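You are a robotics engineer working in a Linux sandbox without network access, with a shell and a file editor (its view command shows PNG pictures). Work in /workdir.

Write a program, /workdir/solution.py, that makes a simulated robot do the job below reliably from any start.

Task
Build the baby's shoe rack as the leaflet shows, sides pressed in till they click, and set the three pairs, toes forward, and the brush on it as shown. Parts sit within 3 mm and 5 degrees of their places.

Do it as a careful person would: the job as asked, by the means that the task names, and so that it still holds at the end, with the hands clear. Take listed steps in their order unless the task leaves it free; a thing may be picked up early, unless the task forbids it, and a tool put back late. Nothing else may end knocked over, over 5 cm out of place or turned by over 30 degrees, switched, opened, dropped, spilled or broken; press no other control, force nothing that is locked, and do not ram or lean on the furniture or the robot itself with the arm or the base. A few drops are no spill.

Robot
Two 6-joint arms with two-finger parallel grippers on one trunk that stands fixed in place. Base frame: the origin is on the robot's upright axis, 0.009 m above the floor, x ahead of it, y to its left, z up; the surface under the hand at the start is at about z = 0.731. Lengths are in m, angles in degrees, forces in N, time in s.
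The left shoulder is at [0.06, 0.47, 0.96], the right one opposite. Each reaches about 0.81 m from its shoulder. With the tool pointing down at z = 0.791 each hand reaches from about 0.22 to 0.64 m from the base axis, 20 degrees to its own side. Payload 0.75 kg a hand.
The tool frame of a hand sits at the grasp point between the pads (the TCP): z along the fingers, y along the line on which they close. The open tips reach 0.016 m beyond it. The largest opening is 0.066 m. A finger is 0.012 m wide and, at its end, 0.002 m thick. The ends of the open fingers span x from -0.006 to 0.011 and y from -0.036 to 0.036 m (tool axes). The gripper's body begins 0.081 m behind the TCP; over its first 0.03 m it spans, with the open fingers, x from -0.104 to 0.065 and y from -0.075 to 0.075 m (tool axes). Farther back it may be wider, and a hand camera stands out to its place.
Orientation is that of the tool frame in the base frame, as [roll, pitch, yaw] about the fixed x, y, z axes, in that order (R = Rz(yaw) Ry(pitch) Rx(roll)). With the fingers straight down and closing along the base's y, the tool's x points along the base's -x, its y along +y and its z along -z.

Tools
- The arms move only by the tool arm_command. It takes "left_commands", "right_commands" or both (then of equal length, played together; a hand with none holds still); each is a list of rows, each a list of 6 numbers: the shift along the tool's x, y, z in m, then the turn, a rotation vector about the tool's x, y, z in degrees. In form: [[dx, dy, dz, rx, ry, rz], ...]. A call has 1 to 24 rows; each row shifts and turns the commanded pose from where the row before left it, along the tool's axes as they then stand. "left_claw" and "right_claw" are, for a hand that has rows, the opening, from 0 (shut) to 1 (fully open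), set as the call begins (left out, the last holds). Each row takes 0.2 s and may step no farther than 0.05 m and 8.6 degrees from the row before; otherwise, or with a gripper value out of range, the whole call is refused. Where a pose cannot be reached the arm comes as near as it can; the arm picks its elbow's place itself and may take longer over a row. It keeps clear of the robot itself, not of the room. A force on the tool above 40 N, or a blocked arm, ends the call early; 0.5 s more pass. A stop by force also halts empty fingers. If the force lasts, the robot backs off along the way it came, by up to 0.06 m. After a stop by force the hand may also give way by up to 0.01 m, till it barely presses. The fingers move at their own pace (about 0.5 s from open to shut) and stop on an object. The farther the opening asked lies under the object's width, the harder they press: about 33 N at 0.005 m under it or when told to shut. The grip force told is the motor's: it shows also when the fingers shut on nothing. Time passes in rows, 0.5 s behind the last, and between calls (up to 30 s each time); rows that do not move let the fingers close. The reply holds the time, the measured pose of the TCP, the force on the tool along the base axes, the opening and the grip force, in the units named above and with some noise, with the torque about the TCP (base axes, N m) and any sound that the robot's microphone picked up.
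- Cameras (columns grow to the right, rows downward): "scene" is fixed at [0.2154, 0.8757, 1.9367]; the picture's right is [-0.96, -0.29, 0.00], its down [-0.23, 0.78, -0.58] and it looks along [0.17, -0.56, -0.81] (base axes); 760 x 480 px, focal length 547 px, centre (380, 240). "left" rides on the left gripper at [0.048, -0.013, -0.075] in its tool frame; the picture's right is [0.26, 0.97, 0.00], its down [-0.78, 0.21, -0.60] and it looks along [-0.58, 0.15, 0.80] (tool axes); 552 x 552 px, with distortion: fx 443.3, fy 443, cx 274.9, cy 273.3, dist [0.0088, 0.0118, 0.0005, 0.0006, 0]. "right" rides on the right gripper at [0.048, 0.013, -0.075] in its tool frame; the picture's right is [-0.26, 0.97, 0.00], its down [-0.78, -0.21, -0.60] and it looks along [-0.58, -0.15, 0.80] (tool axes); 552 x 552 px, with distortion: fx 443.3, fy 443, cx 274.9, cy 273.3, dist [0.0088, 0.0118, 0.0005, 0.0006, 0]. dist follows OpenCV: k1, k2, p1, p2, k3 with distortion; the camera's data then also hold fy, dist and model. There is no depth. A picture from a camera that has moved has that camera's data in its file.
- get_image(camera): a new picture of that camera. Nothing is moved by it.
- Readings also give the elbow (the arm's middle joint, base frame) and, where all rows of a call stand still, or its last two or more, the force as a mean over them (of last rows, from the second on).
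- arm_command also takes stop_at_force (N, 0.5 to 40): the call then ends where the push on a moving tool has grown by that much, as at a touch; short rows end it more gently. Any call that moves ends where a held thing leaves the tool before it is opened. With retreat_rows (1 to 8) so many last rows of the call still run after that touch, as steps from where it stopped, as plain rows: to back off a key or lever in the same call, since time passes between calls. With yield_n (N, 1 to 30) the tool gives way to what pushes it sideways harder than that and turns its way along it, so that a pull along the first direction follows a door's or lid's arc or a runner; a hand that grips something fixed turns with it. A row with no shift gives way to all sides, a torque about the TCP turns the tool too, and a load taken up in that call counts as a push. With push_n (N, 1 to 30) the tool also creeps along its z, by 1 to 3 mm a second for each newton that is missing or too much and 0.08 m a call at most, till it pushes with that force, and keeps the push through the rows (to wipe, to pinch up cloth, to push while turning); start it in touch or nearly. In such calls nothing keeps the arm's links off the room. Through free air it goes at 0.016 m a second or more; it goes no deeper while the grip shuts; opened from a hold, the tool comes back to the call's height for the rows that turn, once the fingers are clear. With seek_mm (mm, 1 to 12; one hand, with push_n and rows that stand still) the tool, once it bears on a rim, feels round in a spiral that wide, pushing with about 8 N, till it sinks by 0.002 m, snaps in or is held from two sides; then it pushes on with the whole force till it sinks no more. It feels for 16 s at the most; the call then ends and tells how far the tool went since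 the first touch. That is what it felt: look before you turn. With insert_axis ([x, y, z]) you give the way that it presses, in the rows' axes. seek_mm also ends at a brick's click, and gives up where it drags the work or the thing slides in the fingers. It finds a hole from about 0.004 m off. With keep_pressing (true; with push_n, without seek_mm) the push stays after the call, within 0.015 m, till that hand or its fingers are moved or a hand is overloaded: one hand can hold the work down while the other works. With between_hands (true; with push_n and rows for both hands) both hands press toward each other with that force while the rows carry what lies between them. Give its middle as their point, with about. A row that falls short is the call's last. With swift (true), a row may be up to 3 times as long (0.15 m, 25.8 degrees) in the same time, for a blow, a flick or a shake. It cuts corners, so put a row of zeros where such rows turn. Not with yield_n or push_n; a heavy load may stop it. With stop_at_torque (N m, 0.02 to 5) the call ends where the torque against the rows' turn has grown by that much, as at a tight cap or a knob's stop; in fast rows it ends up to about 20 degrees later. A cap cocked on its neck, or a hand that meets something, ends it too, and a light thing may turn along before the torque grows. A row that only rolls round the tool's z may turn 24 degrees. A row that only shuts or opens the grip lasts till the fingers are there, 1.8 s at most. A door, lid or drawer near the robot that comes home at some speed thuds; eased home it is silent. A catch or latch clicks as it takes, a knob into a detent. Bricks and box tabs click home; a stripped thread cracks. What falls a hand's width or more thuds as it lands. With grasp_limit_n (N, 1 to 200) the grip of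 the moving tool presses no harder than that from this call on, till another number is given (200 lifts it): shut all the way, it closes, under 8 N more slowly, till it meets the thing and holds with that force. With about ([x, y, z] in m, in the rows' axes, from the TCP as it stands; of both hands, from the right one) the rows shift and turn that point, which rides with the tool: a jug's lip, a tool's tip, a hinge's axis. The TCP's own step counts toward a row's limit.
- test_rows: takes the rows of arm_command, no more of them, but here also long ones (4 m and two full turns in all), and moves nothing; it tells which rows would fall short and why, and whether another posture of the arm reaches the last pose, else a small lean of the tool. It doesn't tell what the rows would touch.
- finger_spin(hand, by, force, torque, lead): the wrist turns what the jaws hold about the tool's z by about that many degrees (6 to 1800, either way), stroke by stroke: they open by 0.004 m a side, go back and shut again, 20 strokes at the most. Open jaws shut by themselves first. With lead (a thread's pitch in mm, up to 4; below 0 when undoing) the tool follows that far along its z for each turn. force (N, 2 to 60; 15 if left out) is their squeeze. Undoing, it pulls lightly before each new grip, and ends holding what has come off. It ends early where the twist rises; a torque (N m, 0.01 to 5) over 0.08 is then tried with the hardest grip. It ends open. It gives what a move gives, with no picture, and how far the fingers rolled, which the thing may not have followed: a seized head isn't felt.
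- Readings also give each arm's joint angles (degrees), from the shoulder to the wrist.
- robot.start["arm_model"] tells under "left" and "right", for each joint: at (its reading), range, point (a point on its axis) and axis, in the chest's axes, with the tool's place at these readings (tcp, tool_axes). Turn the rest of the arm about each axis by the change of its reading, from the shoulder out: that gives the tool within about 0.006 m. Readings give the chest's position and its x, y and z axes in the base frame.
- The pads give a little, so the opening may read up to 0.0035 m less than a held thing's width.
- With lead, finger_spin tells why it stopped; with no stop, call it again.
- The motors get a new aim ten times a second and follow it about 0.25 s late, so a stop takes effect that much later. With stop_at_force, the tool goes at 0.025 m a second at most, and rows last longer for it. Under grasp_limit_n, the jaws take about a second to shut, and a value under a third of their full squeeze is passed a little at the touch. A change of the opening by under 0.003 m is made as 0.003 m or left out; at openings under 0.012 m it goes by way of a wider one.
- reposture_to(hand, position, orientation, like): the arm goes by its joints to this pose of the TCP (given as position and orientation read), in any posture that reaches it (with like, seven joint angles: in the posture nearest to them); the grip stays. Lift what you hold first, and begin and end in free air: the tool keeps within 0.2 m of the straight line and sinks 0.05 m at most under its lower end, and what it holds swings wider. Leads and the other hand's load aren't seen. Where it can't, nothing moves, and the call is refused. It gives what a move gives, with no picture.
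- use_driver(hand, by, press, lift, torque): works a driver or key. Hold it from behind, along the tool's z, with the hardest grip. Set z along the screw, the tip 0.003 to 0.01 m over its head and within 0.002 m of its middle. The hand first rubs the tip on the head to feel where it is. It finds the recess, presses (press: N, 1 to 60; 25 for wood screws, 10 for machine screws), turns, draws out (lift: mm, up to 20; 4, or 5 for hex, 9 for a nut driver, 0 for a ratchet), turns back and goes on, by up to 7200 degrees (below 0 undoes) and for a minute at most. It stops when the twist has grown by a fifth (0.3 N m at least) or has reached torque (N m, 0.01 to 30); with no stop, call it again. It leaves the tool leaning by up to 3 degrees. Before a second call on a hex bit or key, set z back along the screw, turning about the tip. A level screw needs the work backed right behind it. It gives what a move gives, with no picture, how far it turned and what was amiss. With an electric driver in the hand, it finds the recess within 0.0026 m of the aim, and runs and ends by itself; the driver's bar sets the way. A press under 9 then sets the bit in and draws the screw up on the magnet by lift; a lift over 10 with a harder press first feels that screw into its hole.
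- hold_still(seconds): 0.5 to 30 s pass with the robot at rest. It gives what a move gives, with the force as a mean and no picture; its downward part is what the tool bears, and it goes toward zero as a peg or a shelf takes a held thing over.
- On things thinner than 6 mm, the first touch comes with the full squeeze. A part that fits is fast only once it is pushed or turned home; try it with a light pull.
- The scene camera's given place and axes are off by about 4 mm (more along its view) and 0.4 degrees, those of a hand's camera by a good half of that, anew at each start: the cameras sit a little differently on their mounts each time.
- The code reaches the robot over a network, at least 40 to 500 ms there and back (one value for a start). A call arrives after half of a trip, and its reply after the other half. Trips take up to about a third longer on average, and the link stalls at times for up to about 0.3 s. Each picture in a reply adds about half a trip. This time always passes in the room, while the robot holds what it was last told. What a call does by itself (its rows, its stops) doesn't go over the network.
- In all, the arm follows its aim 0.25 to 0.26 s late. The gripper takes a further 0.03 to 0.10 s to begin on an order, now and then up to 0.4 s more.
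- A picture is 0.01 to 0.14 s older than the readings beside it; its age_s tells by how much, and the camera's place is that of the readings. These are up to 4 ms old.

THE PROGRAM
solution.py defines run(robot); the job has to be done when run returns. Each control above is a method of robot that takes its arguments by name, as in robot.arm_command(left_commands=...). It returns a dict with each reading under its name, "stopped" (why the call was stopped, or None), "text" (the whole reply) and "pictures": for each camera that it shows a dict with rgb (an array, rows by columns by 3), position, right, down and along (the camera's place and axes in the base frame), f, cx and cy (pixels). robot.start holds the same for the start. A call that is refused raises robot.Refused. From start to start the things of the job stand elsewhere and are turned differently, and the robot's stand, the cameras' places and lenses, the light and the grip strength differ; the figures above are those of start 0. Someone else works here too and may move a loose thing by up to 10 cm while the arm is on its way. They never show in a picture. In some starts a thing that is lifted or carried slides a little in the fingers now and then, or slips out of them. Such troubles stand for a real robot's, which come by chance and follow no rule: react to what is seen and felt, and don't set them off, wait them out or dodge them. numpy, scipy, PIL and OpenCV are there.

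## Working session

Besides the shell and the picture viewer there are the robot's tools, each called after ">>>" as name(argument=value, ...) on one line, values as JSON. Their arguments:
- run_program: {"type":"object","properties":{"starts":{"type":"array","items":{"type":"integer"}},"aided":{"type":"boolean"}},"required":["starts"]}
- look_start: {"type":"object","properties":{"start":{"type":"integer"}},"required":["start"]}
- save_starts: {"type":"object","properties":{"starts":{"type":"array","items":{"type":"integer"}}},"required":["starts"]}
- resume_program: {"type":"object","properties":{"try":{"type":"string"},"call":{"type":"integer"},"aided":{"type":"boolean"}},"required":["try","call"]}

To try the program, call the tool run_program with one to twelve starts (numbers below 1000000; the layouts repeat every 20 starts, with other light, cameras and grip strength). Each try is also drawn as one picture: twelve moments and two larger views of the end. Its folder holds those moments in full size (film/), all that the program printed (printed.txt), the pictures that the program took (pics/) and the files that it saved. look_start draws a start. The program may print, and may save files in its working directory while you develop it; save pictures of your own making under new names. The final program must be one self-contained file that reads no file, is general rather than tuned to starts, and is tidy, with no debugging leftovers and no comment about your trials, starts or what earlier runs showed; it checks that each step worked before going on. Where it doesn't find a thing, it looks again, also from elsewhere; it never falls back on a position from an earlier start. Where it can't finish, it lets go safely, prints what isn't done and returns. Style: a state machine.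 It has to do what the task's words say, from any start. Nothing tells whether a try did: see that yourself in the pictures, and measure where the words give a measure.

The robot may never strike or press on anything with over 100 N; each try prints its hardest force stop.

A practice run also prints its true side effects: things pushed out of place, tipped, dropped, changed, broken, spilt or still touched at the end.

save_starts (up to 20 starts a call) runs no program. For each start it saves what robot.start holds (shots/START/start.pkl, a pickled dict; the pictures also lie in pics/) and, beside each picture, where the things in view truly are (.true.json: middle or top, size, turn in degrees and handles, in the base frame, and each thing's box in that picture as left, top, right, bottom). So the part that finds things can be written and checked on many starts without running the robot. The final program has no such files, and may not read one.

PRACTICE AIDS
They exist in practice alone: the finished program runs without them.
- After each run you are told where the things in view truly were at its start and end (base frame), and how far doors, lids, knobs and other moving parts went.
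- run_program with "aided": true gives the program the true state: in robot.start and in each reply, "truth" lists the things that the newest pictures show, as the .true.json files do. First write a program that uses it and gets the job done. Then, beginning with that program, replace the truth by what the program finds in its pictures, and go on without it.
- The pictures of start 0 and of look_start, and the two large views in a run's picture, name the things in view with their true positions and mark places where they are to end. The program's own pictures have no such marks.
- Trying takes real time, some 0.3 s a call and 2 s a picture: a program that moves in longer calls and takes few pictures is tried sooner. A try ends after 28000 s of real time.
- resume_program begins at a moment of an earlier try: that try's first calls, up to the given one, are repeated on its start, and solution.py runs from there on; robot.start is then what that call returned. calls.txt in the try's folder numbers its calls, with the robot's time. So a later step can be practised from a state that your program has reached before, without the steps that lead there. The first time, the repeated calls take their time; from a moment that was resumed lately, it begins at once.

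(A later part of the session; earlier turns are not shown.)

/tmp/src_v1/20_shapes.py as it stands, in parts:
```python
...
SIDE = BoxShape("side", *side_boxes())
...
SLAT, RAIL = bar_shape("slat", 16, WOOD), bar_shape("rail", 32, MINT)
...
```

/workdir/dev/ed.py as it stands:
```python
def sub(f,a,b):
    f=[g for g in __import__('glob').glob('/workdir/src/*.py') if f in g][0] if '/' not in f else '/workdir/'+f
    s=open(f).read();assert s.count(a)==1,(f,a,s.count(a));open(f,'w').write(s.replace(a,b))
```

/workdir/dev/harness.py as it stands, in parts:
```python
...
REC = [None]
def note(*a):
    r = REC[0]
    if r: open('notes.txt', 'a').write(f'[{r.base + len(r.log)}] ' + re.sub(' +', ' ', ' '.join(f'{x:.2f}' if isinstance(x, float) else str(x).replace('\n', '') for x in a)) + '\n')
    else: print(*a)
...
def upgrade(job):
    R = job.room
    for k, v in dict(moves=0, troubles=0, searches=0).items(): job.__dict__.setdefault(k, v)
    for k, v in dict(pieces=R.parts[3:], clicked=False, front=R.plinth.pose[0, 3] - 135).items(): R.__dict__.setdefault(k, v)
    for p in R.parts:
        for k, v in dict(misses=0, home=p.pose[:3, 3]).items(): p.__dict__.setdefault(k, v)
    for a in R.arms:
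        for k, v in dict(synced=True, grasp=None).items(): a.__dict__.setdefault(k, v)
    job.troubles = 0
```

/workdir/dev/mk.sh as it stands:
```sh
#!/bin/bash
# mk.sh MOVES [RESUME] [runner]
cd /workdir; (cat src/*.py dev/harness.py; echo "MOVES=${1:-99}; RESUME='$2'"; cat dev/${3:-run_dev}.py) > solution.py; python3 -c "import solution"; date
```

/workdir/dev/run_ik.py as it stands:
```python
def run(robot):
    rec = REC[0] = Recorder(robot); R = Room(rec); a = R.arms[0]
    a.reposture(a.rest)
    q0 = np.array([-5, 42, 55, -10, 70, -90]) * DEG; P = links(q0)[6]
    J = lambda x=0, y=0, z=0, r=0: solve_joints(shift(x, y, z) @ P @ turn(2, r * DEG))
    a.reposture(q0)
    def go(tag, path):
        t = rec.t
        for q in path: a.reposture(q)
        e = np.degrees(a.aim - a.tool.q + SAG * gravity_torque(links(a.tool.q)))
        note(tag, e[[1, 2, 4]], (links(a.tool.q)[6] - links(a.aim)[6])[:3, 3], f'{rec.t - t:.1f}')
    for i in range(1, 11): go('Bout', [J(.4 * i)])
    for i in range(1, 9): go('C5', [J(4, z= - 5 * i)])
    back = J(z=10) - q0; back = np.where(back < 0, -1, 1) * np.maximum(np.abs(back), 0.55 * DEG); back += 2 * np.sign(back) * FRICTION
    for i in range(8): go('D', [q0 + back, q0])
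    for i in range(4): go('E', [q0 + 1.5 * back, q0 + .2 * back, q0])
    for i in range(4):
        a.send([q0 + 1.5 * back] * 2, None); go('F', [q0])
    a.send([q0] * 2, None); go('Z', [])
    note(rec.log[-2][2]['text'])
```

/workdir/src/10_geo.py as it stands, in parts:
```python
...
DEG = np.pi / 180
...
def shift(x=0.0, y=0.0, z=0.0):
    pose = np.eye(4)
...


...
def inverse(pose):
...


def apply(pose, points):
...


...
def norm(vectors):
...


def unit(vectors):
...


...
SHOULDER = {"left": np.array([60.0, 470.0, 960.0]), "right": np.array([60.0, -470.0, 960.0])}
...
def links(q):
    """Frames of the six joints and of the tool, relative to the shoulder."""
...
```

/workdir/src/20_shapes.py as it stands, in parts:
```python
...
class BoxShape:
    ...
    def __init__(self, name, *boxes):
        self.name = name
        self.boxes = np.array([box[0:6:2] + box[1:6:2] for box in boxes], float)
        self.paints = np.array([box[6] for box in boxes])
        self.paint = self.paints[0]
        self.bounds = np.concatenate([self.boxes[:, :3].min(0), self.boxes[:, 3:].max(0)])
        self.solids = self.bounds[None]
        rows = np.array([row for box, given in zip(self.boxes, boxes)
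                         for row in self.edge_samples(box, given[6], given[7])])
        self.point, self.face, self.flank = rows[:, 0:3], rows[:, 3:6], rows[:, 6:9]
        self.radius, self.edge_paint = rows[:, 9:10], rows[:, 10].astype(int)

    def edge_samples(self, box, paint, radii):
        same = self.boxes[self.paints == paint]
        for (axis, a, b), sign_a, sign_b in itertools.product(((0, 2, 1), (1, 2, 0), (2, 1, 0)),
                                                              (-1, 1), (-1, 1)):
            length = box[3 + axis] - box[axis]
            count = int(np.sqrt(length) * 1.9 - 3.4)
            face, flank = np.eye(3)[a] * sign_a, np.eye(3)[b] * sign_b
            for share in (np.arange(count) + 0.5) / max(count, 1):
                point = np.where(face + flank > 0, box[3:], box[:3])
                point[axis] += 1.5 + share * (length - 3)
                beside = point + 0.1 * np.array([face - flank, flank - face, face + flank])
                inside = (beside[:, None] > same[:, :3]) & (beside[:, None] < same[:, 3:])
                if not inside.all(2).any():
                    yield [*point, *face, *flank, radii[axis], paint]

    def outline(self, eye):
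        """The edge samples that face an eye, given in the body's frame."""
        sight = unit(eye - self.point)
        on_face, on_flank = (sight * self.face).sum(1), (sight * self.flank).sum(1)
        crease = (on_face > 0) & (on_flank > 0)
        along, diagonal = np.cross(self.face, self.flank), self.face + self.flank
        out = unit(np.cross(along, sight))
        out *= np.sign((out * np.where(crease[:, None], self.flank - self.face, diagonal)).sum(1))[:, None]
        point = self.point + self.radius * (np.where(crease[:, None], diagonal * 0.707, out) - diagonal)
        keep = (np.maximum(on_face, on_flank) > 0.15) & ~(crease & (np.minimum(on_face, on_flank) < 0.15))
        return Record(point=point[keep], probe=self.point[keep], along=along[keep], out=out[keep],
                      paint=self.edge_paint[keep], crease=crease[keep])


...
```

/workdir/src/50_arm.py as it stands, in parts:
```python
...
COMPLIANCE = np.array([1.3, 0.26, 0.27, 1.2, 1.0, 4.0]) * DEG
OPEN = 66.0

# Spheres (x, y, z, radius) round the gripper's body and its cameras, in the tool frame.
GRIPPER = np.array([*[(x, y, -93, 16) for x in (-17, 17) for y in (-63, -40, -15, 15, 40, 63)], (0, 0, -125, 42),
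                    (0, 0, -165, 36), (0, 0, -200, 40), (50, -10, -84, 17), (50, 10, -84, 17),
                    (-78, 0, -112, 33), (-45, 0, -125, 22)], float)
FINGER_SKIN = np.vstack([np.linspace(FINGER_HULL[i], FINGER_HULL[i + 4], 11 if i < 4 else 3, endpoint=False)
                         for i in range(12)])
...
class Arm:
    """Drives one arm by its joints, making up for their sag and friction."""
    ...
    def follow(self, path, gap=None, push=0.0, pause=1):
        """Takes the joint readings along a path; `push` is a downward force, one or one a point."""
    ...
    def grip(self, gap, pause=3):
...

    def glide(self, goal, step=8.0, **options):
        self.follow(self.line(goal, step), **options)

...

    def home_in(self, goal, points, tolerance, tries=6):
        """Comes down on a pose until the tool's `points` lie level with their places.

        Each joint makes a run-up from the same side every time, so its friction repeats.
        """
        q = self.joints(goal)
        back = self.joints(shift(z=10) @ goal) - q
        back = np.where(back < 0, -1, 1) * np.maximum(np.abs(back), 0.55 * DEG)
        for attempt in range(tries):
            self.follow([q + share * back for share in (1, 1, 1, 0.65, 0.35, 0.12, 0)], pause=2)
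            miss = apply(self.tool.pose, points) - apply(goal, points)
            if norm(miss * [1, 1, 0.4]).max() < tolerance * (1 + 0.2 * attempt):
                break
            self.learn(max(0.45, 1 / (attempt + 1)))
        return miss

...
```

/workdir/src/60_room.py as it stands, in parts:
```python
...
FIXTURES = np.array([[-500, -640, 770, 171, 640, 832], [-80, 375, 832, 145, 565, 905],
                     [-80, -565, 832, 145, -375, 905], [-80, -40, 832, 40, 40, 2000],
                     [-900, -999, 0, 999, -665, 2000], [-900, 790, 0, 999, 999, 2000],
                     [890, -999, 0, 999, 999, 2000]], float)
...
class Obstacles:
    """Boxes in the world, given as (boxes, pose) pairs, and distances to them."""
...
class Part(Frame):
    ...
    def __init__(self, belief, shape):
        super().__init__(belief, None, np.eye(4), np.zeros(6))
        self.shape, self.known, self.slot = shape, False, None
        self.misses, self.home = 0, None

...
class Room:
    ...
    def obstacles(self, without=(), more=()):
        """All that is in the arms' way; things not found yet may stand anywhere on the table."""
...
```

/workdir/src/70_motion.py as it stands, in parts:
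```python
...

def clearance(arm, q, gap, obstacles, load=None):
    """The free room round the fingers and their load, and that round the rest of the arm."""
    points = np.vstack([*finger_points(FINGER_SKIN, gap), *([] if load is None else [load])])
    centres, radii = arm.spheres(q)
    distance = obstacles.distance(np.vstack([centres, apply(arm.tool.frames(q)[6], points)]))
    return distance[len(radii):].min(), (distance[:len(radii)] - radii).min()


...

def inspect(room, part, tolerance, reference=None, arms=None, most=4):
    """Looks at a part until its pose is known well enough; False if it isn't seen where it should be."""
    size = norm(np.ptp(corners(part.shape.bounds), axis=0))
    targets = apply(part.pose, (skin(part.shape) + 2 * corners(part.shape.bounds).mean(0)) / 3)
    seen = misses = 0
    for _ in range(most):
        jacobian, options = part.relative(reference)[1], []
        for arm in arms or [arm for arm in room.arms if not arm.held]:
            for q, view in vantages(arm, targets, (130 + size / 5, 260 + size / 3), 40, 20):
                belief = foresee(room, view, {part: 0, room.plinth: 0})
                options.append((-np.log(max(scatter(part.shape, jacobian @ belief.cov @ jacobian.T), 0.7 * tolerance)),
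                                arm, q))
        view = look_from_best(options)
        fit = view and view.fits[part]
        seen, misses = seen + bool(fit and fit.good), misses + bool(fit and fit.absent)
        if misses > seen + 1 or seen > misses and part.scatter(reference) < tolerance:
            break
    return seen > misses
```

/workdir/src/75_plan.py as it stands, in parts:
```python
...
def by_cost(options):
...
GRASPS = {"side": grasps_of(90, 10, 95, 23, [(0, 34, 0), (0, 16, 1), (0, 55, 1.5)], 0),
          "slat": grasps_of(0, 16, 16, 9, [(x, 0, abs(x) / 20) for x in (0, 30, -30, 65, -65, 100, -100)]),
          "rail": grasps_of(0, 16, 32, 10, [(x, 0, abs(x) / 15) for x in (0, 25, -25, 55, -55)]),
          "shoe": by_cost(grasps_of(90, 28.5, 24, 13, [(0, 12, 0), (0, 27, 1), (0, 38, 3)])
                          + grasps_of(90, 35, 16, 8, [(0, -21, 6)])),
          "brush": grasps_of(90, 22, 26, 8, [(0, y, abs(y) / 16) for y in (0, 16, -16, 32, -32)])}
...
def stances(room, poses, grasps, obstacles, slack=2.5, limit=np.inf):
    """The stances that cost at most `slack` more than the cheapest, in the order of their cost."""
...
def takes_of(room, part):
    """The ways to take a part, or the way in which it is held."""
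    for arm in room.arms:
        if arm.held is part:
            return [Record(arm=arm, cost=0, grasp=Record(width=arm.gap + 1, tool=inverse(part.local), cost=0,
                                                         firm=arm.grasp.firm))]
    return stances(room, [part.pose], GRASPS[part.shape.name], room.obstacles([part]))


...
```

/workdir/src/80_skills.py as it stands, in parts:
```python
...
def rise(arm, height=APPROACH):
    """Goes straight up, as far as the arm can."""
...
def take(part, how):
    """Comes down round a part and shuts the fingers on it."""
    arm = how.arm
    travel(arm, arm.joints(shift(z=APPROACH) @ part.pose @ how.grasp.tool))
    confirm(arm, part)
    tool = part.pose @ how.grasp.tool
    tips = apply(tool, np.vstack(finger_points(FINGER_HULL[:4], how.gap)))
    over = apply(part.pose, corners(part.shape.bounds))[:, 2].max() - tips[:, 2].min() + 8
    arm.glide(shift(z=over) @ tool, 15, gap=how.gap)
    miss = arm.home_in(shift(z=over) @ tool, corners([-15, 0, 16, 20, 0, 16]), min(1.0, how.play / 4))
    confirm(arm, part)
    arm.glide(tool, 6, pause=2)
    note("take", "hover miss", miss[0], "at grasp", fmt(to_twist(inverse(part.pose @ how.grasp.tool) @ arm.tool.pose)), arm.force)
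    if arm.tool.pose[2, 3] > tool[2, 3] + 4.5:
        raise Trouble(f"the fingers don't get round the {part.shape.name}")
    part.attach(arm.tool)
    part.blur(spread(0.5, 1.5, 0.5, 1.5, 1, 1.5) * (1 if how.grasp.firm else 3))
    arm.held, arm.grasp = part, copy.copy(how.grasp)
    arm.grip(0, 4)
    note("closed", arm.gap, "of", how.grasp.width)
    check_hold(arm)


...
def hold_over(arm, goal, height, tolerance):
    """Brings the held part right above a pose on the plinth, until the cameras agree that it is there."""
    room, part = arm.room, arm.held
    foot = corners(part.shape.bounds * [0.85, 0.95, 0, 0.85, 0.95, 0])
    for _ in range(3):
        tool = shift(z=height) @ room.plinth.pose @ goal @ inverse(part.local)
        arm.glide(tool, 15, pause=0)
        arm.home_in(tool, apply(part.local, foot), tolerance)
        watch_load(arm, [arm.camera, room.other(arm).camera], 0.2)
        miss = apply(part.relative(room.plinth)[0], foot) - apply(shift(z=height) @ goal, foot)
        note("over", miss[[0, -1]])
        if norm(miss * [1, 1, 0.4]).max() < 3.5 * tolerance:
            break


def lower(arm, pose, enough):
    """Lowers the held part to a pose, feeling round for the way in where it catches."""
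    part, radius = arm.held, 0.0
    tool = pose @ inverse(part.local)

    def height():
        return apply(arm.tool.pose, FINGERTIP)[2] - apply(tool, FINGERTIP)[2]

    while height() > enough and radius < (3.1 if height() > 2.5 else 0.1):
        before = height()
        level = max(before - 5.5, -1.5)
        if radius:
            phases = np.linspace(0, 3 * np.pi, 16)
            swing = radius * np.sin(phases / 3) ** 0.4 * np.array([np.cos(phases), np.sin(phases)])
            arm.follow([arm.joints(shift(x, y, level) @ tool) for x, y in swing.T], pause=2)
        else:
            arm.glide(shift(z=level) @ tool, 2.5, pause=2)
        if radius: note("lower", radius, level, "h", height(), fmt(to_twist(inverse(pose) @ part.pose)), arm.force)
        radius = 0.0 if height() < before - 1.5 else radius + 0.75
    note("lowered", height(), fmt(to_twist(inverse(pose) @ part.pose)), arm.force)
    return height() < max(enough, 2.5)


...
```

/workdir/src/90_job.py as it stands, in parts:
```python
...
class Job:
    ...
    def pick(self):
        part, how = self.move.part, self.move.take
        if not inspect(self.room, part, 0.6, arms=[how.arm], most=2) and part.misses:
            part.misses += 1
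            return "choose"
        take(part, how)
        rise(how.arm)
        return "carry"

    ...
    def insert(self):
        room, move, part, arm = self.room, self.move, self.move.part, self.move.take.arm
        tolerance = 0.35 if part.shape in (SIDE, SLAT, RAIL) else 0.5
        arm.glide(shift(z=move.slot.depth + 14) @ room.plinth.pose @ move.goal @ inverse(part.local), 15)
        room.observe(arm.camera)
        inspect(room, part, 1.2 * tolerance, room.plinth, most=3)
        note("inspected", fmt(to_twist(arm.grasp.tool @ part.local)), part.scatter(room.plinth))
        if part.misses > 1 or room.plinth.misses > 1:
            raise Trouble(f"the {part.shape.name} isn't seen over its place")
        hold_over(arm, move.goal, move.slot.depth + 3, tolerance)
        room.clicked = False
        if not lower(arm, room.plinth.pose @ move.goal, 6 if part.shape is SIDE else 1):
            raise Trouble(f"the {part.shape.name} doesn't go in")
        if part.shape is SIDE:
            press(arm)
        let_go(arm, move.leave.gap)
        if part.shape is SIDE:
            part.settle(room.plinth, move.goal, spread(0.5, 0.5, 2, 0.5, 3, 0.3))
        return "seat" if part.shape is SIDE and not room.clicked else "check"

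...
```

```bash
cd /workdir/dev; python3 - <<'E'
from ed import sub
sub('20_shapes','''rows[:, 9:10], rows[:, 10].astype(int)
''','''rows[:, 9:10], rows[:, 10].astype(int)
        self.close_only = rows[:, 11] > 0
''')
sub('20_shapes','''            for share in (np.arange(count) + 0.5) / max(count, 1):
                point = np.where(face + flank > 0, box[3:], box[:3])
                point[axis] += 1.5 + share * (length - 3)
''','''            for index in range(3 * count) if length > 40 else range(1, 3 * count, 3):
                point = np.where(face + flank > 0, box[3:], box[:3])
                point[axis] += 1.5 + (index + 0.5) / (3 * count) * (length - 3)
''')
sub('20_shapes','radii[axis], paint]','radii[axis], paint, index % 3 != 1]')
sub('20_shapes','''        sight = unit(eye - self.point)
''','''        sight, distance = unit(eye - self.point), norm(eye - self.point)
''')
sub('20_shapes','''        keep = (np.maximum(on_face, on_flank) > 0.15) & ~(crease & (np.minimum(on_face, on_flank) < 0.15))
''','''        steepness = np.where(crease, np.minimum(on_face, on_flank), np.maximum(on_face, on_flank))
        keep = (steepness > np.minimum(0.15, distance / 2400)) & ~(self.close_only & (distance > 135))
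''')
sub('50_arm','''        Each joint makes a run-up from the same side every time, so its friction repeats.''','''        Each joint makes a run-up in one step and from the same side every time, so its friction repeats.''')
sub('50_arm','np.maximum(np.abs(back), 0.55 * DEG)','np.maximum(np.abs(back), RUN_UP)')
sub('50_arm','self.follow([q + share * back for share in (1, 1, 1, 0.65, 0.35, 0.12, 0)], pause=2)','self.follow([q + back] * 3 + [q], pause=2)')
sub('50_arm','tolerance, tries=6','tolerance, tries=5')
sub('50_arm','''OPEN = 66.0
''','''RUN_UP = np.array([0.4, 0.7, 0.9, 0.7, 0.9, 0.7]) * DEG
OPEN = 66.0
''')
sub('50_arm','def glide(self, goal, step=8.0,','def glide(self, goal, step=16.0,')
sub('70_motion','''    return distance[len(radii):].min(), (distance[:len(radii)] - radii).min()
''','''    fingers, body = distance[len(radii):].min(), (distance[:len(radii)] - radii).min()
    if centres[:len(GRIPPER), 0].min() < 300:
        read = shift(*SHOULDER[arm.hand]) @ links(q)[6]
        distance = OWN_BODY.distance(apply(read, np.vstack([GRIPPER[:, :3], points[:2 * len(FINGER_SKIN)]]))) - 12
        fingers = min(fingers, distance[len(GRIPPER):].min())
        body = min(body, (distance[:len(GRIPPER)] - GRIPPER[:, 3]).min())
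    return fingers, body
''')
sub('70_motion','''def clearance(arm, q, gap, obstacles, load=None):
    """The free room round the fingers and their load, and that round the rest of the arm."""''','''OWN_BODY = Obstacles([(FIXTURES[:4], np.eye(4))])


def clearance(arm, q, gap, obstacles, load=None):
    """The free room round the fingers and their load, and that round the rest of the arm.

    The robot keeps its distance from itself by its readings, so these have to leave room too.
    """''')
sub('75_plan','''    return stances(room, [part.pose], GRASPS[part.shape.name], room.obstacles([part]))
''','''    grasps = [copy.copy(grasp) for grasp in GRASPS[part.shape.name]]
    for grasp in grasps:
        grasp.cost += 3 * sum(norm(grasp.tool[:3, 2] - failed.tool[:3, 2]) < 0.1 for failed in part.failed_grasps)
    return stances(room, [part.pose], by_cost(grasps), room.obstacles([part]))
''')
sub('60_room','self.misses, self.home = 0, None','self.misses, self.home, self.failed_grasps = 0, None, []')
sub('dev/harness.py','dict(misses=0,','dict(misses=0, failed_grasps=[],')
sub('90_job','''        take(part, how)
        rise(how.arm)
''','''        part.failed_grasps.append(how.grasp)
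        take(part, how)
        rise(how.arm)
        part.failed_grasps.clear()
''')
sub('80_skills','tips[:, 2].min() + 8','tips[:, 2].min() + 6')
sub('80_skills','''    arm.glide(shift(z=over) @ tool, 15, gap=how.gap)
''','''    arm.grip(how.gap, 1)
    arm.glide(shift(z=over + 4) @ tool, pause=0)
''')
sub('80_skills','arm.glide(tool, 6, pause=2)','arm.glide(tool, 20, pause=2)')
sub('80_skills','arm.glide(tool, 15, pause=0)','arm.glide(shift(z=4) @ tool, pause=0)')
sub('80_skills','arm.glide(shift(z=level) @ tool, 2.5, pause=2)','arm.glide(shift(z=level) @ tool, pause=2)')
sub('80_skills','< 3.5 * tolerance','< 2.6 * tolerance')
sub('90_job','tolerance = 0.35 if part.shape in (SIDE, SLAT, RAIL) else 0.5','tolerance = 0.48 if part.shape in (SIDE, SLAT, RAIL) else 0.6')
sub('90_job','inspect(room, part, 1.2 * tolerance,','inspect(room, part, tolerance,')
sub('90_job','inverse(part.local), 15)','inverse(part.local))')
E
cat >> harness.py <<'E'
_home = Arm.home_in
def _h(arm, *a, **k):
    n = len(REC[0].log); m = _home(arm, *a, **k); note('  home', len(REC[0].log) - n, float(norm(m * [1, 1, .4]).max()), 'q2', round(np.degrees(arm.tool.q[2]))); return m
Arm.home_in = _h
E
./mk.sh 99 015_start6/job0399.pkl
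```

```text
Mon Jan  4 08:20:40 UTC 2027
```

>>> resume_program(try="015_start6", call=399)

```text
start 6: the program ran to its end; ended at 5575 s after 2759 calls; force stops 0; side effects: none; picture: runs/019_start6/film.png
truly, at the start (base frame, m): rack plinth middle [0.44, 0.016, 0.752], turned -81.0 degrees; rack slat middle [0.228, 0.302, 0.752], turned -85.0 degrees; rack slat middle [0.289, 0.282, 0.752], turned -86.0 degrees; rack slat middle [0.37, 0.336, 0.752], turned -82.0 degrees; heel rail middle [0.332, 0.286, 0.76], turned -83.0 degrees; rack slat middle [0.627, 0.303, 0.752], turned 88.0 degrees; rack slat middle [0.423, 0.309, 0.752], turned -91.0 degrees; rack slat middle [0.537, 0.352, 0.752], turned -88.0 degrees; heel rail middle [0.487, 0.358, 0.76], turned -83.0 degrees; pram shoe middle [0.629, -0.275, 0.758], turned 100.0 degrees; pram shoe middle [0.675, -0.382, 0.758], turned 106.0 degrees; pram shoe middle [0.35, -0.277, 0.758], turned 93.0 degrees; pram shoe middle [0.357, -0.355, 0.758], turned -96.0 degrees; pram shoe middle [0.524, -0.47, 0.758], turned 93.0 degrees; pram shoe middle [0.478, -0.297, 0.758], turned -22.0 degrees; small shoe brush middle [0.663, -0.162, 0.757], turned -51.0 degrees
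truly, at the end (base frame, m): rack plinth middle [0.441, 0.016, 0.752], turned -82.0 degrees; rack slat middle [0.396, 0.009, 0.781], turned 98.0 degrees; rack slat middle [0.493, 0.023, 0.836], turned 98.0 degrees; rack slat middle [0.332, 0.0, 0.781], turned 99.0 degrees; heel rail middle [0.427, 0.014, 0.789], turned -82.0 degrees; rack slat middle [0.461, 0.018, 0.836], turned 98.0 degrees; rack slat middle [0.524, 0.028, 0.836], turned -82.0 degrees; rack slat middle [0.363, 0.005, 0.781], turned 99.0 degrees; heel rail middle [0.556, 0.033, 0.844], turned -82.0 degrees; pram shoe middle [0.354, 0.074, 0.803], turned 98.0 degrees; pram shoe middle [0.362, 0.033, 0.803], turned 98.0 degrees; pram shoe middle [0.368, -0.023, 0.803], turned 97.0 degrees; pram shoe middle [0.377, -0.068, 0.803], turned 100.0 degrees; pram shoe middle [0.482, 0.095, 0.858], turned 97.0 degrees; pram shoe middle [0.49, 0.05, 0.858], turned 99.0 degrees; small shoe brush middle [0.499, -0.026, 0.857], turned -81.0 degrees
placed 17 moves 69 troubles 6
```

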